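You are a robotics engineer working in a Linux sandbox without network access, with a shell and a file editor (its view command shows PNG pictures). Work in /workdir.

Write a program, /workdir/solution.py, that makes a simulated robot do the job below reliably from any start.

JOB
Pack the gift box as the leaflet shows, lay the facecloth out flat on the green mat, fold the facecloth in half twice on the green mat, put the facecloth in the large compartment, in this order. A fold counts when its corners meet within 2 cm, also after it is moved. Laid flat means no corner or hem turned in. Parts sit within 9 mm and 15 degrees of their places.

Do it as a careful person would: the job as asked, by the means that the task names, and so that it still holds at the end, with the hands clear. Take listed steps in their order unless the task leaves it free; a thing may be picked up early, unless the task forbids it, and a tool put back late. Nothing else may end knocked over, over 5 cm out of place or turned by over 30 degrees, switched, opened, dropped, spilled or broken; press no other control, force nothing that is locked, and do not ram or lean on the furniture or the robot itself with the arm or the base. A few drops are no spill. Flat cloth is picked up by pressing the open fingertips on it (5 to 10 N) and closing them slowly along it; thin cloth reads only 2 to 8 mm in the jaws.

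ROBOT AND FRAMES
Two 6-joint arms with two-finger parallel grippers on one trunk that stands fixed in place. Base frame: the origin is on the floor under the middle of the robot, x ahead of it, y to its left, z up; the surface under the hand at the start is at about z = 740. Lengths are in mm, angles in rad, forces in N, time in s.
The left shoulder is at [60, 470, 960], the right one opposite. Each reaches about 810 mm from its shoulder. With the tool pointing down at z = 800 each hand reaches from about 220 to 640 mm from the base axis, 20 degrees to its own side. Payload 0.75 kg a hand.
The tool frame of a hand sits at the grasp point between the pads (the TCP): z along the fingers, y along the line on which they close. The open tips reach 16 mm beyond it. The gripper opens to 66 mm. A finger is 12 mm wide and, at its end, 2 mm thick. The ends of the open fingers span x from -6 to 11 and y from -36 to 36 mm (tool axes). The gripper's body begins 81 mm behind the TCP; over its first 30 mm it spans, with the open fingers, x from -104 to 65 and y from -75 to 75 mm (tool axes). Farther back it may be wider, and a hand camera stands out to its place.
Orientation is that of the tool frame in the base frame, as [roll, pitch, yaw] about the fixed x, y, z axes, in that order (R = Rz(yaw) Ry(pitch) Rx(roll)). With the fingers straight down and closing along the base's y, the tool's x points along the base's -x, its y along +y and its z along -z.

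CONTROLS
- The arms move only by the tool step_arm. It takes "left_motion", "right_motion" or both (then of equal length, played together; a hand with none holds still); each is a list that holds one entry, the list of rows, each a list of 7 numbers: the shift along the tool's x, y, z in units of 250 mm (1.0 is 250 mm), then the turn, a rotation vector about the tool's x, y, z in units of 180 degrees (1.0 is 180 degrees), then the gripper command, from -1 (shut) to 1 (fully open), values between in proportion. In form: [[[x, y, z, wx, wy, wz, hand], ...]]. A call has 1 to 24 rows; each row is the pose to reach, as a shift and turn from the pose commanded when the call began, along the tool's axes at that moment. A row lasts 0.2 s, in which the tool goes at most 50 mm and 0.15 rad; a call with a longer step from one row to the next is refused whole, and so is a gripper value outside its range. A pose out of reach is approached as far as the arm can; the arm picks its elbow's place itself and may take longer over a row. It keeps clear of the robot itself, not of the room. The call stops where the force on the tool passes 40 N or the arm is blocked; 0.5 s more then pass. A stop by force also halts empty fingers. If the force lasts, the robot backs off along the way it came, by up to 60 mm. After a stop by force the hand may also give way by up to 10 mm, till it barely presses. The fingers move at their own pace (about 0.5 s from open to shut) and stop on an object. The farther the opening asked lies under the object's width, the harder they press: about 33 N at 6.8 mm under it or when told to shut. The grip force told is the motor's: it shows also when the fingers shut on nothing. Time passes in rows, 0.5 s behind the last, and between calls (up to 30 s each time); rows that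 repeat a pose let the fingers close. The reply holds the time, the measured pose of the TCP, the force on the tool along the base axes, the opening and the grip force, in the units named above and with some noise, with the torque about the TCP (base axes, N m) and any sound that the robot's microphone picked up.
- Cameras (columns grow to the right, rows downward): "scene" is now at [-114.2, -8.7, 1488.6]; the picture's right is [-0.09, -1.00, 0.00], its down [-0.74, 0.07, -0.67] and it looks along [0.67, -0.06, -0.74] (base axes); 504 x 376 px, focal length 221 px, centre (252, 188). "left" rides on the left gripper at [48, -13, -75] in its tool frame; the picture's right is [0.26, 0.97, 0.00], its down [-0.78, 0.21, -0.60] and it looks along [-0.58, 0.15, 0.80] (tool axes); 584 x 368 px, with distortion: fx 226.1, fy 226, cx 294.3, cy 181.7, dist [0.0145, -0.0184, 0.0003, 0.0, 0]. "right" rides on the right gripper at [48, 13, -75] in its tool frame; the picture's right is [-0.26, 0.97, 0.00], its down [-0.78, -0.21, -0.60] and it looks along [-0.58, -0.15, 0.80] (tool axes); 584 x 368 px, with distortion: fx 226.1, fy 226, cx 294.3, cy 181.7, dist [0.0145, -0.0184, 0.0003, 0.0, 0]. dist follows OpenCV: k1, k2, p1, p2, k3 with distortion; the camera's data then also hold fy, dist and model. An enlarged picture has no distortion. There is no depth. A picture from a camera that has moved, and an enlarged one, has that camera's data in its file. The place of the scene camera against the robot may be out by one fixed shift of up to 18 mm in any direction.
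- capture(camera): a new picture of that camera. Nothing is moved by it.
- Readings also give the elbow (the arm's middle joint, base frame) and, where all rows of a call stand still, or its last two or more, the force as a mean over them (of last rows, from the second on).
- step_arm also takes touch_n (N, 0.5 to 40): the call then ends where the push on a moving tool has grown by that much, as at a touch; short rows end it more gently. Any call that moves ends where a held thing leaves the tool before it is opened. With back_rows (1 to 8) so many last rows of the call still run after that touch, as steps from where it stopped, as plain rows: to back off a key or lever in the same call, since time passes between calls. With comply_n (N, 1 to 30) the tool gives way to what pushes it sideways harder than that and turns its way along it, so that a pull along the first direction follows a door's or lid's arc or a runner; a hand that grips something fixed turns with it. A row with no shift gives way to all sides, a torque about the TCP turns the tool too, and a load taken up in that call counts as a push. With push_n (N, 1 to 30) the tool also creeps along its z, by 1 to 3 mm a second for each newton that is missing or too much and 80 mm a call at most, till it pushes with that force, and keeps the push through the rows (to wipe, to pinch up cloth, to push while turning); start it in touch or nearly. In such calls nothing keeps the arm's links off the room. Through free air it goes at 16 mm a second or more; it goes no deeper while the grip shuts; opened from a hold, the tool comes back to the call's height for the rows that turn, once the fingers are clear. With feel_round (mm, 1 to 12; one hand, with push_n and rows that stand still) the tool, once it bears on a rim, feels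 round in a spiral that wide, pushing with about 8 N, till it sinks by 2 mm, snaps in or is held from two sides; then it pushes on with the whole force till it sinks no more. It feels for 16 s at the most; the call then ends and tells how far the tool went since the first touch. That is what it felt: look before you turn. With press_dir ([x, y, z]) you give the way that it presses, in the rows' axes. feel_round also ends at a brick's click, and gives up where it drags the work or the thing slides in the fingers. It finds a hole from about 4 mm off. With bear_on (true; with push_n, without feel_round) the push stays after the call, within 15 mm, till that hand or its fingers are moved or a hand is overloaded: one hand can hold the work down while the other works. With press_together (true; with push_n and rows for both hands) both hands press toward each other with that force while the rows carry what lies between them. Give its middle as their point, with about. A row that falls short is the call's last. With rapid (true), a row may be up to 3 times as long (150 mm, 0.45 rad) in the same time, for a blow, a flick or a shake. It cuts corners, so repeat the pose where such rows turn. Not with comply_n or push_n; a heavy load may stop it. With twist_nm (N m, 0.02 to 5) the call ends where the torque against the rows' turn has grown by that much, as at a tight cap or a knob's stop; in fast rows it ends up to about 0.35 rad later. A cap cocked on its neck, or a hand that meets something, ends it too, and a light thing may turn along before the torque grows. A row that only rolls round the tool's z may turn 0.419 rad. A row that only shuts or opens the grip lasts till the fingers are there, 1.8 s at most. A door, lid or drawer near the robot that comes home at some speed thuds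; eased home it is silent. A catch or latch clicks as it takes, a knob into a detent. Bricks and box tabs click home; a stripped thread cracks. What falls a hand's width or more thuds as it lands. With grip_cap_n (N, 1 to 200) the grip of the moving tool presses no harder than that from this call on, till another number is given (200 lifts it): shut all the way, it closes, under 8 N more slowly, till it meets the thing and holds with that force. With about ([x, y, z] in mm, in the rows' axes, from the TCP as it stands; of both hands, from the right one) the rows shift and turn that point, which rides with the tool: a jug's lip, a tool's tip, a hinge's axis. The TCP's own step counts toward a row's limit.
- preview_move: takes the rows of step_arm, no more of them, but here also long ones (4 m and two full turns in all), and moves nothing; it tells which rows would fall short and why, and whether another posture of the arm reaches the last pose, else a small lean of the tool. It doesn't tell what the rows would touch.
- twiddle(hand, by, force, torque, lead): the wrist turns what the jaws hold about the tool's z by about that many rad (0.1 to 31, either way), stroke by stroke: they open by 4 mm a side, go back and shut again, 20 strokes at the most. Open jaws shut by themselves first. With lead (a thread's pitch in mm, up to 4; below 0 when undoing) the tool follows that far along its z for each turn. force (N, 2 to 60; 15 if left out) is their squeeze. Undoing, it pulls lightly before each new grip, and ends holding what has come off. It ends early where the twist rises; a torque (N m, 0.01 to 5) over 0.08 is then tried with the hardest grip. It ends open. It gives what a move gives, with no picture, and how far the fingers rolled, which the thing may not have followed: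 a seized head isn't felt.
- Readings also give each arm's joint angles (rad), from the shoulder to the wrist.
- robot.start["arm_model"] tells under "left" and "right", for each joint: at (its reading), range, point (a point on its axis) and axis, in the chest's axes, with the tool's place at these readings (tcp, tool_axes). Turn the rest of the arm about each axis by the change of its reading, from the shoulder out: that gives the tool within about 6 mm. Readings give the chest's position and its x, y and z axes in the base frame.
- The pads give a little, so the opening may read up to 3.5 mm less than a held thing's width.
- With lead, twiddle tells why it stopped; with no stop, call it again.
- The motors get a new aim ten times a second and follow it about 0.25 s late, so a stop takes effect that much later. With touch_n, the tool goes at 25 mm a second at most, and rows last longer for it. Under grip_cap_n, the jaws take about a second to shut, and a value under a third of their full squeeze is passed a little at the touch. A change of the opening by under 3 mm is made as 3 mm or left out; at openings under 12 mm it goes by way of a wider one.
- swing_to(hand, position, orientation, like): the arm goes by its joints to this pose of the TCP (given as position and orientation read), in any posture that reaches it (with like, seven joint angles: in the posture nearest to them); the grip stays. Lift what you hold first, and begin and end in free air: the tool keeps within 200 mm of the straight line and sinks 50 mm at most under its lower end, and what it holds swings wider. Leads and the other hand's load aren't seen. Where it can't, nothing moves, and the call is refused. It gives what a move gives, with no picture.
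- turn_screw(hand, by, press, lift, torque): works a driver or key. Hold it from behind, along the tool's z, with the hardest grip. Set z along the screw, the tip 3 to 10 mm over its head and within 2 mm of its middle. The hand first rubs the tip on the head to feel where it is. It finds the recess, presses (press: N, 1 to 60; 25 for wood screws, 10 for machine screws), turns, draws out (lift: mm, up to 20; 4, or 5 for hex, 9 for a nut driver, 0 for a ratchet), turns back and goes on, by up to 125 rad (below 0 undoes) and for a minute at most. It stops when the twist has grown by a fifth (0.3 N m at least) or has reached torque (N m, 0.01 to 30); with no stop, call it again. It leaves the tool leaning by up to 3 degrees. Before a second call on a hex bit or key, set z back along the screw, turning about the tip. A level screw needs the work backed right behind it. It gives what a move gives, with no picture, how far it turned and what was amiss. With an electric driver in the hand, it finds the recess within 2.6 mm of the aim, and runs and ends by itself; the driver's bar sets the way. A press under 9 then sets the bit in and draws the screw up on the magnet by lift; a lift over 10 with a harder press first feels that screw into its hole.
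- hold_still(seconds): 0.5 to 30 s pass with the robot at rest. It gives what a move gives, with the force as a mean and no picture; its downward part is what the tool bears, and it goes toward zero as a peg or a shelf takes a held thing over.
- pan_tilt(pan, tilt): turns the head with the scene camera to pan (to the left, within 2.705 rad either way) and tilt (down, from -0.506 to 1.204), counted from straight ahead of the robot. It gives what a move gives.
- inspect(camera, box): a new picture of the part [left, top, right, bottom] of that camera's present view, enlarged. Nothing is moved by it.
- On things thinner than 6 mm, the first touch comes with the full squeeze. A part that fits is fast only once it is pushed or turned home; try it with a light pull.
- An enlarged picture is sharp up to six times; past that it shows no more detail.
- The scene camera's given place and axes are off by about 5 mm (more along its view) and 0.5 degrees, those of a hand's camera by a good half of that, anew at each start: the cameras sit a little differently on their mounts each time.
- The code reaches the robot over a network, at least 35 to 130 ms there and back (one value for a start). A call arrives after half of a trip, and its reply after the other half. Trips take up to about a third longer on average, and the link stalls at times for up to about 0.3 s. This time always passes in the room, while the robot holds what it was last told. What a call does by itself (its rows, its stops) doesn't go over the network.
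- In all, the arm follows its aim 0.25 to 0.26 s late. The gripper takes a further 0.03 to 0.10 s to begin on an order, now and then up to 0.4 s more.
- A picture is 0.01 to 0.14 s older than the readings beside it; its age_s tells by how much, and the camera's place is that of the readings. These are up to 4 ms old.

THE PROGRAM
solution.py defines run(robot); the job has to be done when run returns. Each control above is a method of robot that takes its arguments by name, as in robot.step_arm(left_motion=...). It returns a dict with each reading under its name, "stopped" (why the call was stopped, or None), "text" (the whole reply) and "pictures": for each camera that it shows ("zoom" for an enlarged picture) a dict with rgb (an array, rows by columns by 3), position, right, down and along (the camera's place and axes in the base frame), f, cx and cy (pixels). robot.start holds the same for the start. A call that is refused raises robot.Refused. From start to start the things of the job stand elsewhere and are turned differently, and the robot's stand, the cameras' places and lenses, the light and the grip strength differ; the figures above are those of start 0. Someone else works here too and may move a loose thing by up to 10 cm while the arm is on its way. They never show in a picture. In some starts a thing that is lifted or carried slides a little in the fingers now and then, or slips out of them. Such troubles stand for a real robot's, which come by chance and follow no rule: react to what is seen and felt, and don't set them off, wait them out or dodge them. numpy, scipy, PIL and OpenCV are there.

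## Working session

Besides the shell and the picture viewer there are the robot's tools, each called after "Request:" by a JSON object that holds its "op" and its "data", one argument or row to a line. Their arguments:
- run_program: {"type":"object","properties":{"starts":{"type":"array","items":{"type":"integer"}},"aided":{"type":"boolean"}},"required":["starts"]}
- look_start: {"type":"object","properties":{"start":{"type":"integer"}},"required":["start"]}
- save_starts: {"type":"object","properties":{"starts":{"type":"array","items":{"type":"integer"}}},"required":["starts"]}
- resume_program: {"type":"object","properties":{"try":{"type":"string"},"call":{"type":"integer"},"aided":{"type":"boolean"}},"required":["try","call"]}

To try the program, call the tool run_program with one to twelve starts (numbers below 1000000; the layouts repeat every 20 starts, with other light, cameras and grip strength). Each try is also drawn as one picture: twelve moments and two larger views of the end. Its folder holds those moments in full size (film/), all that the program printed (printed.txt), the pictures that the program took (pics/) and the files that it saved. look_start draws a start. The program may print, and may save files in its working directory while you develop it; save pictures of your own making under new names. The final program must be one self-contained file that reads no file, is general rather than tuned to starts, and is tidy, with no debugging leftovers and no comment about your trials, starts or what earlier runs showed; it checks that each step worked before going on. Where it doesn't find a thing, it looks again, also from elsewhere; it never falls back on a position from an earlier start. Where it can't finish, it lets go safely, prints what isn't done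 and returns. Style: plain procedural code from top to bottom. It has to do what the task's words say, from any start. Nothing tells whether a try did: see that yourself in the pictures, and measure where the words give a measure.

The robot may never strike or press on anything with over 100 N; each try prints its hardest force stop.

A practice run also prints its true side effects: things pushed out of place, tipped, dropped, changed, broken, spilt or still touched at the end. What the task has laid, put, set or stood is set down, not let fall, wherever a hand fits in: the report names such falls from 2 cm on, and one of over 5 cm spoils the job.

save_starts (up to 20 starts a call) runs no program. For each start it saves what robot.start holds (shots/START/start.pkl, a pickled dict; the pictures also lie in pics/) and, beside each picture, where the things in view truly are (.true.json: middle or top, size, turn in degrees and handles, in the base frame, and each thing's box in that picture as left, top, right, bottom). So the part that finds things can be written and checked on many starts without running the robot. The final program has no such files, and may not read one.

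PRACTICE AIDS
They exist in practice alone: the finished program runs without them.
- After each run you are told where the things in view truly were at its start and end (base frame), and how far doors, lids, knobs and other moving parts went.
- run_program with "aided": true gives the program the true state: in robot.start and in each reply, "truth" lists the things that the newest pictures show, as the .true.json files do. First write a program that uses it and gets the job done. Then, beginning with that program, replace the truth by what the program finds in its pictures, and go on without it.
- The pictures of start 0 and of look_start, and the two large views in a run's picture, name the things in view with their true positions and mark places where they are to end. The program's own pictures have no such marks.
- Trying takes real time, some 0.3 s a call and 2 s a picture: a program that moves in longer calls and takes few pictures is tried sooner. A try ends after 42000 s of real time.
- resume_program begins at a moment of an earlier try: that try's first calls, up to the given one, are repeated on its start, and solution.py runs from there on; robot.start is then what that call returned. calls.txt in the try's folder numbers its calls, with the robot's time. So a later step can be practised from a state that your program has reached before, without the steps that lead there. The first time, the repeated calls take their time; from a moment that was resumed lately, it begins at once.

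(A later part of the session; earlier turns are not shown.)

```bash
cd /workdir; ls dev; wc -l dev/*.py; cat dev/b.sh
```

```text
b.sh
drawtop.py
e1.py
e2.py
e3.py
fric0.py
fric1.py
fric2.py
harness.py
kin0.py
lib0.py
m0_core.py
m1_vision.py
m2_calib.py
m5_clothsee.py
m6_cloth.py
mont.py
off.py
pnp0.py
sheet.py
t1.py
t10.py
t11.py
t12.py
t13.py
t14.py
t15.py
t16.py
t17.py
t2.py
t3.py
t4.py
t5.py
t6.py
t7.py
t8.py
t9.py
tops.py
x1.py
x2.py
x3.py
x4.py
x5.py
x6.py
x7.py
x8.py
x_common.py
    19 dev/drawtop.py
    24 dev/e1.py
    16 dev/e2.py
    22 dev/e3.py
    19 dev/fric0.py
    18 dev/fric1.py
    21 dev/fric2.py
    76 dev/harness.py
    31 dev/kin0.py
    82 dev/lib0.py
   315 dev/m0_core.py
   207 dev/m1_vision.py
   232 dev/m2_calib.py
   202 dev/m5_clothsee.py
   398 dev/m6_cloth.py
    12 dev/mont.py
     9 dev/off.py
    61 dev/pnp0.py
    27 dev/sheet.py
    13 dev/t1.py
    18 dev/t10.py
    12 dev/t11.py
    11 dev/t12.py
    13 dev/t13.py
    10 dev/t14.py
     6 dev/t15.py
    16 dev/t16.py
    23 dev/t17.py
    17 dev/t2.py
    38 dev/t3.py
    39 dev/t4.py
    29 dev/t5.py
    14 dev/t6.py
    14 dev/t7.py
     8 dev/t8.py
    21 dev/t9.py
    15 dev/tops.py
    21 dev/x1.py
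    20 dev/x2.py
    24 dev/x3.py
    31 dev/x4.py
    25 dev/x5.py
    13 dev/x6.py
    24 dev/x7.py
    16 dev/x8.py
    20 dev/x_common.py
  2302 total
#!/bin/bash
# build dev solution: modules + harness + experiment file
cd /workdir; cat dev/m[0-9]_*.py dev/harness.py "$@" > solution.py; python3 -m py_compile solution.py && date
```

```bash
cd /workdir; cat dev/m0_core.py
```

```text
"""Pack the gift box, then flatten the facecloth, fold it twice and put it in the box.

Lengths are in mm, in a frame in which the table top lies at z = TABLE.  A hand pose is
[x, y, z, yaw, lean_x, lean_y] (degrees): the tool points down, is turned by yaw about the
vertical, and its fingers then lean toward (lean_x, lean_y).
"""
import itertools

import cv2
import numpy as np
from scipy import ndimage
from scipy.optimize import least_squares, linear_sum_assignment

TABLE = 740.0
TIP = 16.0                                  # the fingertips reach this far beyond the TCP
FINGER = [(16, (-6, 6), 2), (-20, (-9, 13), 17), (-50, (-13, 20), 34), (-68, (-14, 20), 40)]   # z, x span, thickness
ROW_SHIFT, ROW_TURN = 49.0, 0.145             # the most that one row may do
HANDS = ('left', 'right')
MIRROR = {'left': -1.0, 'right': 1.0}       # sense of the waist and roll joints
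JOINTS = [0, 1, 3, 4, 5, 6]                 # the readings that belong to real joints
PARK = {'left': [250, 480, 1080, 0, 0, 0], 'right': [230, -600, 1080, 0, 0, 0]}
DOWN = np.diag([-1.0, 1.0, -1.0])
UP = np.array([0.0, 0.0, 1.0])

S = {}                                      # the robot, and all that has been measured


# ---------------------------------------------------------------- geometry

def vec(*values):
    return np.array(values, float)


def norm(v):
    return float(np.linalg.norm(v))


def unit(v):
    v = np.asarray(v, float)
    return v / (np.linalg.norm(v, axis=-1, keepdims=True) + 1e-12)


def rot(rotation_vector):
    return cv2.Rodrigues(np.asarray(rotation_vector, float))[0]


def rotvec(matrix):
    return cv2.Rodrigues(np.ascontiguousarray(matrix[:3, :3]))[0].ravel()


def rot_y(angle):
    c, s = np.cos(angle), np.sin(angle)
    return np.array([[c, 0, s], [0, 1, 0], [-s, 0, c]])


def rot_z(angle):
    c, s = np.cos(angle), np.sin(angle)
    return np.array([[c, -s, 0], [s, c, 0], [0, 0, 1]])


def frame(rotation, position):
    matrix = np.eye(4)
    matrix[:3, :3], matrix[:3, 3] = rotation, position
    return matrix


def flat_frame(x, y, z, yaw):
    return frame(rot_z(np.radians(yaw)), (x, y, z))


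def carry(matrix, points):
    return np.asarray(points, float) @ matrix[:3, :3].T + matrix[:3, 3]


def wrap(degrees, period=360.0):
    return (degrees + period / 2) % period - period / 2


def bearing(v):
    return float(np.degrees(np.arctan2(v[1], v[0])))


def heading(degrees):
    return vec(np.cos(np.radians(degrees)), np.sin(np.radians(degrees)), 0)


def pose_at(point, yaw=0.0, lean=0.0, toward=None):
    """A hand pose whose fingers lean toward the bearing `toward` (the yaw, if not given)."""
    return np.r_[point, yaw, lean * heading(yaw if toward is None else toward)[:2]]


def shifted(pose, shift):
    return np.r_[pose[:3] + np.asarray(shift, float), pose[3:]]


def pose_frame(pose):
    lean = rot(np.radians([pose[5], -pose[4], 0]))
    return frame(lean @ rot_z(np.radians(pose[3])) @ DOWN, pose[:3])


def frame_pose(hand, matrix):
    """The hand pose of a tool frame, with the yaw on the branch that the wrist can turn to."""
    fingers = matrix[:3, 2]
    lean = np.degrees(np.arccos(np.clip(-fingers[2], -1, 1))) * unit(fingers[:2])
    yaw = bearing(-(rot(np.radians([lean[1], -lean[0], 0])).T @ matrix[:3, 0]))
    outward = bearing(matrix[:3, 3] - S['shoulder'][hand])
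    return np.r_[matrix[:3, 3], outward + wrap(yaw - outward), lean]


# ---------------------------------------------------------------- the arms

def model_tool(hand, q):
    """The tool frame that the robot itself reckons from the joint angles q."""
    upper, bend, fore, palm = S['links']
    waist = rot_z(MIRROR[hand] * q[0])
    forearm = waist @ rot_y(q[1] + q[2])
    tool = forearm @ rot_z(MIRROR[hand] * q[3]) @ rot_y(q[4]) @ rot_z(MIRROR[hand] * q[5])
    wrist = S['shoulder'][hand] + upper * (waist @ rot_y(q[1] + bend))[:, 2] + fore * forearm[:, 2]
    return frame(tool, wrist + palm * tool[:, 2])


def model_joints(hand, tool):
    """The inverse of model_tool, or None where the arm is too short."""
    upper, bend, fore, palm = S['links']
    wrist = tool[:3, 3] - palm * tool[:3, 2] - S['shoulder'][hand]
    span = norm(wrist)
    if span > upper + fore - 0.5:
        return None
    waist = np.arctan2(wrist[1], wrist[0])
    lift = np.arccos(wrist[2] / span) - np.arccos((upper ** 2 + span ** 2 - fore ** 2) / (2 * upper * span))
    elbow = np.arccos((span ** 2 - upper ** 2 - fore ** 2) / (2 * upper * fore))
    rest = (rot_z(waist) @ rot_y(lift + elbow)).T @ tool[:3, :3]
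    roll, spin = np.arctan2(rest[1, 2], rest[0, 2]), np.arctan2(rest[2, 1], -rest[2, 0])
    side = MIRROR[hand]
    return vec(side * waist, lift - bend, elbow + bend, side * roll, np.arccos(np.clip(rest[2, 2], -1, 1)), side * spin)


def true_tool(hand, q, errors=None):
    """Where the tool truly is, given the arm's calibrated joint offsets and mounting."""
    errors = S['errors'][hand] if errors is None else errors
    return arm_mount(hand, errors) @ model_tool(hand, q + errors[:6])


def arm_mount(hand, errors):
    lean = rot([errors[9], errors[10], 0])
    return frame(lean, S['shoulder'][hand] - lean @ S['shoulder'][hand] + errors[6:9])


def joints_for(hand, pose):
    """The joint readings at which the tool truly stands at this pose, or None."""
    errors = S['errors'][hand]
    q = model_joints(hand, np.linalg.inv(arm_mount(hand, errors)) @ pose_frame(pose))
    return None if q is None else q - errors[:6]


def reachable(hand, pose):
    """Whether the pose keeps the arm short of full stretch, of its joint limits and of a straight wrist."""
    q = joints_for(hand, pose)
    if q is None or abs(pose[3] - bearing(pose[:3] - S['shoulder'][hand])) > 175:
        return False
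    low, high = S['limits'][hand]
    return bool(np.all(q > low + 0.1) and np.all(q < high - 0.035) and q[2] > 0.5 and q[4] > 0.2)


def read_tool(hand):
    roll, pitch, yaw = S['reply'][hand + '_orientation']
    return frame(rot_z(yaw) @ rot_y(pitch) @ rot([roll, 0, 0]), S['reply'][hand + '_position'])


def read_joints(hand):
    q = model_joints(hand, read_tool(hand))
    return np.array(S['reply'][hand + '_joint angles'])[JOINTS] if q is None else q


def tool_now(hand):
    return true_tool(hand, read_joints(hand))


def opening(hand):
    return S['reply'][hand + '_grip_width']


def joint_lead(hand, q):
    """How far the command must run ahead of each soft joint to make up for sag and friction."""
    upper, bend, fore, palm = S['links']
    elbow_arm = (fore * np.sin(q[1] + q[2]) + palm / 2 * np.sin(q[1] + q[2] + q[4])) / 1000
    shoulder_arm = elbow_arm + upper * np.sin(q[1] + bend) / 1000
    sag = vec(0, 2 - 44 * shoulder_arm, -36 * elbow_arm, 0, 0, 0)
    friction = vec(4.5, 1 + 25 * shoulder_arm, 10, 3.5, 3.5, 5.5)
    return (sag + friction * S['sliding'][hand]) / 1000 + S['trim'][hand]


def start_robot(robot):
    model = robot.start['arm_model']
    points, at = np.array(model['left']['point']), model['left']['at']
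    upper = points[3] - points[1]
    S.update(robot=robot, reply=robot.start, scene_error=np.zeros(6))
    S['links'] = (norm(upper), np.arccos(upper[2] / norm(upper)) - at[1],
                  norm(points[5] - points[3]), norm(model['left']['tcp'] - points[5]))
    for key in ('shoulder', 'limits', 'errors', 'trim', 'sliding', 'command', 'unsure', 'aim', 'width', 'camera', 'whole', 'mat_tint', 'body'):
        S[key] = {}
    for hand in HANDS:
        S['shoulder'][hand] = np.add(model[hand]['point'][1], robot.start['chest position'])
        S['limits'][hand] = np.array(model[hand]['range'])[JOINTS].T
        S['errors'][hand], S['trim'][hand], S['sliding'][hand] = np.zeros(17), np.zeros(6), np.zeros(6)
        S['command'][hand], S['unsure'][hand], S['width'][hand] = read_tool(hand), True, 66.0
        S['aim'][hand] = frame_pose(hand, tool_now(hand))
        S['camera'][hand] = np.linalg.inv(read_tool(hand)) @ told_camera(robot.start['pictures'][hand])


def pin_command(hand):
    """Rows are relative to the commanded pose, which a stop leaves in doubt: command it outright."""
    q = read_joints(hand)
    S['trim'][hand] = np.zeros(6)
    tool = model_tool(hand, q + joint_lead(hand, q))
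    angles = [np.arctan2(tool[2, 1], tool[2, 2]), -np.arcsin(tool[2, 0]), np.arctan2(tool[1, 0], tool[0, 0])]
    try:
        S['reply'] = S['robot'].swing_to(hand=hand, position=tool[:3, 3].tolist(), orientation=np.array(angles).tolist(),
                                         like=S['reply'][hand + '_joint angles'])
    except S['robot'].Refused:
        return
    S['command'][hand], S['unsure'][hand] = tool, bool(S['reply']['stopped'])


def command_frames(hand, poses):
    """The tool frames to command so that the arm truly passes through these poses."""
    frames, last = [S['command'][hand]], read_joints(hand)
    for pose in poses:
        while (q := joints_for(hand, pose)) is None:
            pose = shifted(pose, 3 * unit(S['shoulder'][hand] - pose[:3]))
        S['sliding'][hand] = np.clip(S['sliding'][hand] + (q - last) / 0.001, -1, 1)
        step = np.linalg.inv(frames[-1]) @ model_tool(hand, q + joint_lead(hand, q))
        share = 1 / max(1, norm(step[:3, 3]) / ROW_SHIFT, norm(rotvec(step)) / ROW_TURN)
        frames.append(frames[-1] @ frame(rot(share * rotvec(step)), share * step[:3, 3]))
        last = q
    return frames[1:]


def play(paths, widths, **options):
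    """One step_arm call through a pose and an opening per row.  True if nothing stopped it."""
    frames = {hand: command_frames(hand, poses) for hand, poses in paths.items()}
    for hand in paths:
        steps = [np.linalg.inv(S['command'][hand]) @ tool for tool in frames[hand]]
        options[hand + '_motion'] = [[[*(step[:3, 3] / 250).tolist(), *(rotvec(step) / np.pi).tolist(), float(width / 33 - 1)]
                                      for step, width in zip(steps, widths[hand])]]
    S['reply'] = S['robot'].step_arm(**options)
    stopped = S['reply']['stopped']
    for hand in paths:
        astray = norm(read_tool(hand)[:3, 3] - frames[hand][-1][:3, 3]) > 60
        S['command'][hand], S['aim'][hand], S['width'][hand] = frames[hand][-1], paths[hand][-1], widths[hand][-1]
        if stopped or astray or 'push_n' in options:
            S['command'][hand], S['aim'][hand] = read_tool(hand), frame_pose(hand, tool_now(hand))
            S['unsure'][hand] = True
    return not stopped


def move(routes, widths=None, step=30.0, turn=6.0, rest=0, **options):
    """Take the hands together along straight legs through their waypoints (one or a list each).

    `step` and `turn` are the most that a row may do; `widths` are the openings to reach meanwhile.
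    """
    routes = {hand: np.atleast_2d(np.array(route, float)) for hand, route in routes.items()}
    for hand in routes:
        if S['unsure'][hand] and S['aim'][hand][2] > TABLE + 190:
            pin_command(hand)
    paths = {hand: [S['aim'][hand]] for hand in routes}
    for leg in range(max(map(len, routes.values()))):
        spans = {hand: route[min(leg, len(route) - 1)] - paths[hand][-1] for hand, route in routes.items()}
        rows = int(np.ceil(max(max(norm(d[:3]) / step, norm(d[3:]) / turn, 0.5) for d in spans.values())))
        for hand, span in spans.items():
            paths[hand] += [paths[hand][-1] + span * (row + 1) / rows for row in range(rows)]
    jaws = {hand: np.linspace(S['width'][hand], (widths or {}).get(hand, S['width'][hand]), len(path)) for hand, path in paths.items()}
    paths = {hand: path[1:] + path[-1:] * rest for hand, path in paths.items()}
    jaws = {hand: [*jaw[1:], *[jaw[-1]] * rest] for hand, jaw in jaws.items()}
    total = len(next(iter(paths.values())))
    for rows in np.array_split(np.arange(total), int(np.ceil(total / 24))):
        part = slice(rows[0], rows[-1] + 1)
        if not play({h: paths[h][part] for h in paths}, {h: jaws[h][part] for h in paths}, **options):
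            return False
    return True


def go(hand, route, width=None, **options):
    return move({hand: route}, None if width is None else {hand: width}, **options)


def settle(*hands, within=1.0, tries=3):
    """Correct hands in free air until they stand within so many mm of their aims."""
    for attempt in range(tries + 1):
        late = []
        for hand in hands:
            gap = np.linalg.inv(tool_now(hand)) @ pose_frame(S['aim'][hand])
            S['trim'][hand] += np.clip(joints_for(hand, S['aim'][hand]) - read_joints(hand), -0.03, 0.03) * abs(S['sliding'][hand])
            if max(norm(gap[:3, 3]), 80 * norm(rotvec(gap))) > within:
                late.append(hand)
        if not late or attempt == tries:
            return
        move({hand: S['aim'][hand] for hand in hands})


def set_jaws(widths, rows=1, **options):
    """Open or shut hands where they stand, over so many rows."""
    paths = {hand: [S['aim'][hand]] * (rows + 1) for hand in widths}
    return play(paths, {hand: [*np.linspace(S['width'][hand], width, rows + 1)[1:], width] for hand, width in widths.items()}, **options)


def park(*hands):
    """Raise the hands, then take them out of the head camera's view of the table."""
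    routes = {}
    for hand in hands:
        raised = S['aim'][hand].copy()
        while raised[2] < TABLE + 230 and reachable(hand, shifted(raised, 10 * UP)):
            raised[2] += 10
        routes[hand] = [raised, PARK[hand]]
    move(routes)
```

```bash
cd /workdir; cat dev/m1_vision.py; cat dev/harness.py; cat dev/x_common.py
```

```text
# ---------------------------------------------------------------- pictures

def told_camera(picture):
    u, _, vt = np.linalg.svd(np.stack([picture['right'], picture['down'], picture['along']], axis=1))
    return frame(u @ vt, picture['position'])


def camera_frame(view, errors=None):
    """Where the camera of a view truly was, given the calibrated errors of the head or of its arm."""
    name = view['name']
    if name == 'scene':
        errors = S['scene_error'] if errors is None else errors
        return frame(rot(errors[3:]) @ view['told'][:3, :3], view['told'][:3, 3] + errors[:3])
    errors = S['errors'][name] if errors is None else errors
    return true_tool(name, view['joints'], errors) @ frame(rot(errors[14:]), errors[11:14]) @ S['camera'][name]


def make_view(name, picture):
    view = dict(name=name, rgb=picture['rgb'], told=told_camera(picture), dist=picture.get('dist'),
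                focal=vec(picture['f'], picture.get('fy', picture['f'])), centre=vec(picture['cx'], picture['cy']) - 0.5)
    if name != 'scene':
        view['joints'] = model_joints(name, view['told'] @ np.linalg.inv(S['camera'][name]))
        view['width'] = opening(name)
    view['frame'] = camera_frame(view)
    return view


def look(name):
    S['whole'][name] = make_view(name, S['robot'].capture(camera=name)['pictures'][name])
    return S['whole'][name]


def look_at(points, margin=20.0, name='scene'):
    """An enlarged picture of these points and their surroundings."""
    whole = dict(S['whole'][name])
    if name != 'scene':
        whole['joints'] = read_joints(name)
    whole['frame'] = camera_frame(whole)
    points = np.atleast_2d(points)
    pixels = project(whole, points)
    pad = margin * whole['focal'][0] / norm(points.mean(0) - whole['frame'][:3, 3])
    size = vec(*whole['rgb'].shape[1::-1])
    box = [*np.clip(pixels.min(0) - pad, 0, size - 30), *np.clip(pixels.max(0) + pad, 30, size)]
    return make_view(name, S['robot'].inspect(camera=name, box=[int(round(edge)) for edge in box])['pictures']['zoom'])


def project(view, points, camera=None):
    """Pixel coordinates of points; those behind the camera land far outside the picture."""
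    camera = view['frame'] if camera is None else camera
    local = (np.asarray(points, float) - camera[:3, 3]) @ camera[:3, :3]
    flat = local[..., :2] / np.maximum(local[..., 2:], 1e-3)
    if view['dist'] is not None:
        k1, k2, p1, p2, k3 = view['dist']
        x, y = np.clip(flat[..., 0], -3, 3), np.clip(flat[..., 1], -3, 3)
        r2 = np.minimum(x * x + y * y, 2.8)
        gain = 1 + r2 * (k1 + r2 * (k2 + r2 * k3))
        flat = np.stack([x * gain + 2 * p1 * x * y + p2 * (r2 + 2 * x * x), y * gain + 2 * p2 * x * y + p1 * (r2 + 2 * y * y)], -1)
    return np.clip(flat * view['focal'] + view['centre'], -5000, 5000)


def sight_lines(view, pixels):
    """Unit directions from the camera through these pixels."""
    flat = (np.asarray(pixels, float) - view['centre']) / view['focal']
    if view['dist'] is not None:
        flat = cv2.undistortPoints(flat.reshape(-1, 1, 2), np.eye(3), np.array(view['dist'], float)).reshape(flat.shape)
    return unit(np.concatenate([flat, np.ones_like(flat[..., :1])], -1) @ view['frame'][:3, :3].T)


def on_level(view, pixels, z):
    """Where the sight lines through these pixels meet the level z."""
    eye, lines = view['frame'][:3, 3], sight_lines(view, pixels)
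    return eye + lines * (z - eye[2]) / lines[..., 2:]


def sample(image, pixels):
    """The image at fractional pixels of any array shape; zero outside it."""
    flat = np.asarray(pixels, np.float32).reshape(-1, 2)
    padded = np.zeros((-(-len(flat) // 1024) * 1024, 2), np.float32)
    padded[:len(flat)] = flat
    values = cv2.remap(np.asarray(image, np.float32), padded.reshape(-1, 1024, 2), None, cv2.INTER_LINEAR)
    return values.reshape(len(padded), -1)[:len(flat)].reshape(np.shape(pixels)[:-1] + image.shape[2:])


def in_picture(view, pixels, border=2):
    return np.all((pixels > border) & (pixels < vec(*view['rgb'].shape[1::-1]) - 1 - border), axis=-1)


def level_grid(x_range, y_range, z, pitch):
    """Points of a level grid, indexed [x, y]."""
    x, y = np.meshgrid(np.arange(*x_range, pitch), np.arange(*y_range, pitch), indexing='ij')
    return np.stack([x, y, np.full_like(x, z, dtype=float)], -1)


def blur(image, sigma):
    return cv2.GaussianBlur(np.asarray(image, np.float32), (0, 0), sigma)


def along_segments(segments, pitch):
    """Points along the segments, short of their ends, with the direction at each."""
    points, directions = [], []
    for a, b in np.array(segments, float):
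        count = max(2, int(norm(b - a) / pitch))
        points += [a + (b - a) * (k + 0.5) / count for k in range(count)]
        directions += [unit(b - a)] * count
    return np.array(points), np.array(directions)


def cross_sections(view, image, points, directions, offsets):
    """The image across the model's edges: pixels, normals and one profile per point."""
    pixels = project(view, points)
    along = unit(project(view, points + directions) - pixels)
    normals = along[:, ::-1] * (-1, 1)
    across = pixels[:, None] + normals[:, None] * offsets[:, None]
    return pixels, normals, sum(sample(image, across + k * along[:, None]) for k in (-1.5, 0, 1.5)) / 3


def peaks(response, offsets, weights=1.0):
    """Offset and height of the best inner maximum in each row of the response."""
    inner = (response[:, 1:-1] >= response[:, :-2]) & (response[:, 1:-1] > response[:, 2:])
    best = ((response * weights)[:, 1:-1] * inner).argmax(1) + 1
    rows = np.arange(len(best))
    before, top, after = (response[rows, best + k] for k in (-1, 0, 1))
    fraction = np.clip(0.5 * (before - after) / np.minimum(before - 2 * top + after, -1e-9), -1, 1)
    return offsets[best] + fraction * (offsets[1] - offsets[0]), top * inner[rows, best - 1]


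def finger_points(width):
    """Corner points of the two fingers in the tool frame, at this opening."""
    shape = vec(*[(x, y + width / 2, z) for z, xs, thick in FINGER for x in xs for y in (0, thick)])
    return shape, shape * (1, -1, 1)


def hull_mask(view, points, grow=0, camera=None):
    mask = np.zeros(view['rgb'].shape[:2], np.uint8)
    outline = cv2.convexHull(np.round(project(view, points, camera) * 8).astype(np.int32))
    cv2.fillConvexPoly(mask, outline, 1, shift=3)
    if grow:
        cv2.polylines(mask, [outline], True, 1, 2 * grow, shift=3)
    return mask > 0


def clear_of_fingers(view, margin=10):
    """The pixels that a hand camera's own fingers leave free."""
    clear = np.ones(view['rgb'].shape[:2], bool)
    if view['name'] != 'scene':
        for finger in finger_points(view['width']):
            clear &= ~hull_mask(view, finger, margin, camera_mount(view['name']))
    return clear


def log_colour(view, sigma=0.7):
    return np.log(blur(view['rgb'], sigma) + 8)


def greenness(view, sigma=0.7):
    """log(green / red): high on the mat, near zero on wood and cloth, low on the red box."""
    colour = log_colour(view, sigma)
    return colour[..., 1] - colour[..., 0]


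def search_places(scorings, centre, reach, yaws, pitch=4.0):
    """Try a model at every place around `centre`; returns scores [yaw, x, y] and the places.

    A scoring is (view, image, model points, weights): the image is summed over the points.
    """
    count = int(reach / pitch)
    scores = np.zeros((len(yaws), 2 * count + 1, 2 * count + 1), np.float32)
    for view, image, points, weights in scorings:
        pad = int(np.hypot(points[:, 0], points[:, 1]).max() / pitch) + 2
        half = (count + pad + 0.5) * pitch
        for z in np.unique(points[:, 2]):
            grid = level_grid(*[(c - half + pitch / 2, c + half) for c in centre[:2]], z, pitch)
            layer, chosen = sample(image, project(view, grid)), points[:, 2] == z
            for k, yaw in enumerate(yaws):
                cells = np.round(points[chosen] @ rot_z(np.radians(yaw)).T / pitch).astype(int) + pad
                for (i, j, _), weight in zip(cells, weights[chosen]):
                    scores[k] += weight * layer[i:i + 2 * count + 1, j:j + 2 * count + 1]
    offsets = np.arange(-count, count + 1) * pitch
    return scores, (np.asarray(yaws, float), centre[0] + offsets, centre[1] + offsets)


def best_place(scores, axes):
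    k, i, j = np.unravel_index(scores.argmax(), scores.shape)
    return vec(axes[1][i], axes[2][j], axes[0][k]), float(scores[k, i, j])


def camera_mount(hand):
    errors = S['errors'][hand]
    return frame(rot(errors[14:]), errors[11:14]) @ S['camera'][hand]


def camera_pose(hand, eye, target, yaw, dip=17.0):
    """The hand pose that puts its camera at `eye`, with the target `dip` degrees off the fingers' line toward their gap."""
    mount, turn = camera_mount(hand)[:3, 3], rot_z(np.radians(yaw)) @ DOWN
    gaze, wanted = turn @ unit(vec(-np.tan(np.radians(dip)), -mount[1] / 91, 1)), unit(target - eye)
    turn = rot(unit(np.cross(gaze, wanted)) * np.arccos(np.clip(gaze @ wanted, -1, 1))) @ turn
    return frame_pose(hand, frame(turn, eye - turn @ mount))


def free_margin(hand, pose, points):
    """By how many pixels the points would keep off the picture's edge and the open fingers."""
    view = dict(S['whole'][hand], width=66.0)
    if 'room' not in S['whole'][hand]:
        S['whole'][hand]['room'] = ndimage.distance_transform_edt(np.pad(clear_of_fingers(view, 4), 1))[1:-1, 1:-1]
    return float(sample(S['whole'][hand]['room'], project(view, points, pose_frame(pose) @ camera_mount(hand))).min())


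# ======== dev harness
import pickle, time, os, traceback
np.set_printoptions(precision=1, suppress=True, linewidth=220)
H = dict(calls=0, views=[], truth=None, t0=time.time(), log=open('log.txt', 'w'))
def log(*a):
    print(f"[{H['calls']} {S['reply'].get('clock',0):.0f}s {time.time()-H['t0']:.0f}r]", *a, file=H['log'], flush=True)
class Rec:
    def __init__(s, r): s.r = r; s.start = r.start; s.Refused = r.Refused; s.see(r.start)
    def see(s, x):
        if x.get('truth'):
            H['truth'] = H['truth'] or {}
            for t in x['truth']: H['truth'][t['name'] + ('' if 'centre' in t else '_top')] = t
    def __getattr__(s, n):
        def f(**k):
            H['calls'] += 1
            x = getattr(s.r, n)(**k); s.see(x)
            if x.get('stopped'): log('STOP', n, x['stopped'])
            for line in x.get('text', '').split('\n'):
                if 'sound' in line or 'short' in line: log('TEXT', line[:200])
            return x
        return f
_make_view = make_view
def make_view(name, picture):
    v = _make_view(name, picture)
    H['views'].append(dict(call=H['calls'], view=dict(v), truth=truth_all(), tools={h: tool_now(h) for h in HANDS}, widths={h: opening(h) for h in HANDS}, tag=H.get('tag'),
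                           mat=S.get('mat'), box=S.get('box')))
    return v
def gauge():
    if 'gauge' in S: return S['gauge']
    return np.eye(4)
def set_gauge():
    T = H['truth']
    if not T: return
    a, b = np.array(T['green mat']['centre']), np.array(T['gift box']['centre'])
    R = rot_z(np.radians(bearing(S['mat'][:2] - S['box'][:2]) - bearing(a - b)))
    S['gauge'] = frame(R, np.r_[(S['mat'][:2] + S['box'][:2]) / 2 - (R @ (a + b) / 2)[:2], 0])
    log('gauge', S['gauge'][:3, 3], np.degrees(rotvec(R)), 'dist err', norm(S['mat'][:2] - S['box'][:2]) - norm((a - b)[:2]))
def truth_all():
    out = {}
    for n, t in (H['truth'] or {}).items():
        t = dict(t)
        for k in ('centre', 'own_corners', 'corners'):
            if k in t: t[k] = carry(gauge(), t[k])
        if 'yaw' in t: t['yaw'] += np.degrees(rotvec(gauge())[2])
        out[n] = t
    return out
def corners(): return truth_all()['facecloth']['own_corners']
def cloth_log(tag=''):
    if not H['truth']: return
    c = corners(); log('cloth', tag, np.round(c).astype(int).tolist(), 'sides', np.round([norm(c[i] - c[i - 1]) for i in (1, 2, 3, 0)]).astype(int).tolist(), H['truth']['facecloth']['lies_open'])
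def show(tag, h):
    log(tag, h, 'aim', S['aim'][h], 'err', tool_now(h)[:3, 3] - S['aim'][h][:3], 'F', S['reply'][h + '_ft_force'], 'w', opening(h), S['reply'][h + '_finger_force'])
def ckpt(name):
    S['reply'] = S['robot'].hold_still(seconds=0.5)
    pickle.dump(({k: v for k, v in S.items() if k != 'robot'}, H['calls'], H['truth']), open(f'ck_{name}.pkl', 'wb')); log('CKPT', name, H['calls'])
def begin(robot):
    """fresh start, or the checkpoint whose readings equal robot.start"""
    robot = Rec(robot)
    if robot.start.get('clock', 0) == 0:
        start_robot(robot); return None
    import glob
    for f in sorted(glob.glob('/workdir/runs/*/ck_*.pkl'), reverse=True):
        s, calls, truth = pickle.load(open(f, 'rb'))
        r = s['reply']
        if abs(r['clock'] - robot.start['clock']) < 0.3 and all(norm(np.subtract(r[h + '_position'], robot.start[h + '_position'])) < 0.5 for h in HANDS):
            S.update(s); S['robot'] = robot; S['reply'] = robot.start; H['calls'] = calls; H['truth'] = {**(truth or {}), **(H['truth'] or {})} or None; log('resumed', f); return f
    raise Exception('no checkpoint')
def run(robot):
    try:
        experiment(begin(robot))
    except Exception:
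        log(traceback.format_exc()); print(traceback.format_exc()[-600:])
    pickle.dump(dict(views=H['views'], tops=H.get('tops'), S={k: v for k, v in S.items() if k != 'robot'}), open('data.pkl', 'wb'))
    log('end')

def snapmat(tag):
    H['tag'] = tag; v = look_at(mat_corners(), 70); cloth_log(tag); H['tag'] = None; return v
def calib_or_resume(resumed):
    if not resumed:
        log('calib', calibrate()); set_gauge(); S['body'] = {}; ckpt('cal')
_survey = survey_cloth
def survey_cloth(hand='left'):
    H['tag'] = 'sv'; c = _survey(hand); H['tag'] = None
    H.setdefault('tops', []).append(dict(call=H['calls'], cloth=c, truth=corners() if H['truth'] else None))
    log('survey area %.2f' % (c['area'] / SIDE ** 2), [(np.round(k['tip'][:2]).astype(int).tolist(), round(float(k['doubt']), 1), round(k['height'])) for k in c['corners'][:5]])
    return c
def grip_log(tag):
    c = corners()
    log(tag, {h: (opening(h), S['reply'][h + '_finger_force'], np.round(np.linalg.norm(c - tips_now(h), axis=1)).astype(int).tolist()) for h in HANDS if S['width'][h] < 5})
def flat_log(tag):
    H['tag'] = tag; c = flat_view(); H['tag'] = None; cloth_log(tag)
    H.setdefault('tops', []).append(dict(call=H['calls'], cloth=c, truth=corners() if H['truth'] else None))
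    log('flat area %.3f' % (c['area'] / SIDE ** 2), [(np.round(k['tip'][:2]).astype(int).tolist(), round(float(k['doubt']), 1)) for k in c['corners'][:5]])
    return c
```

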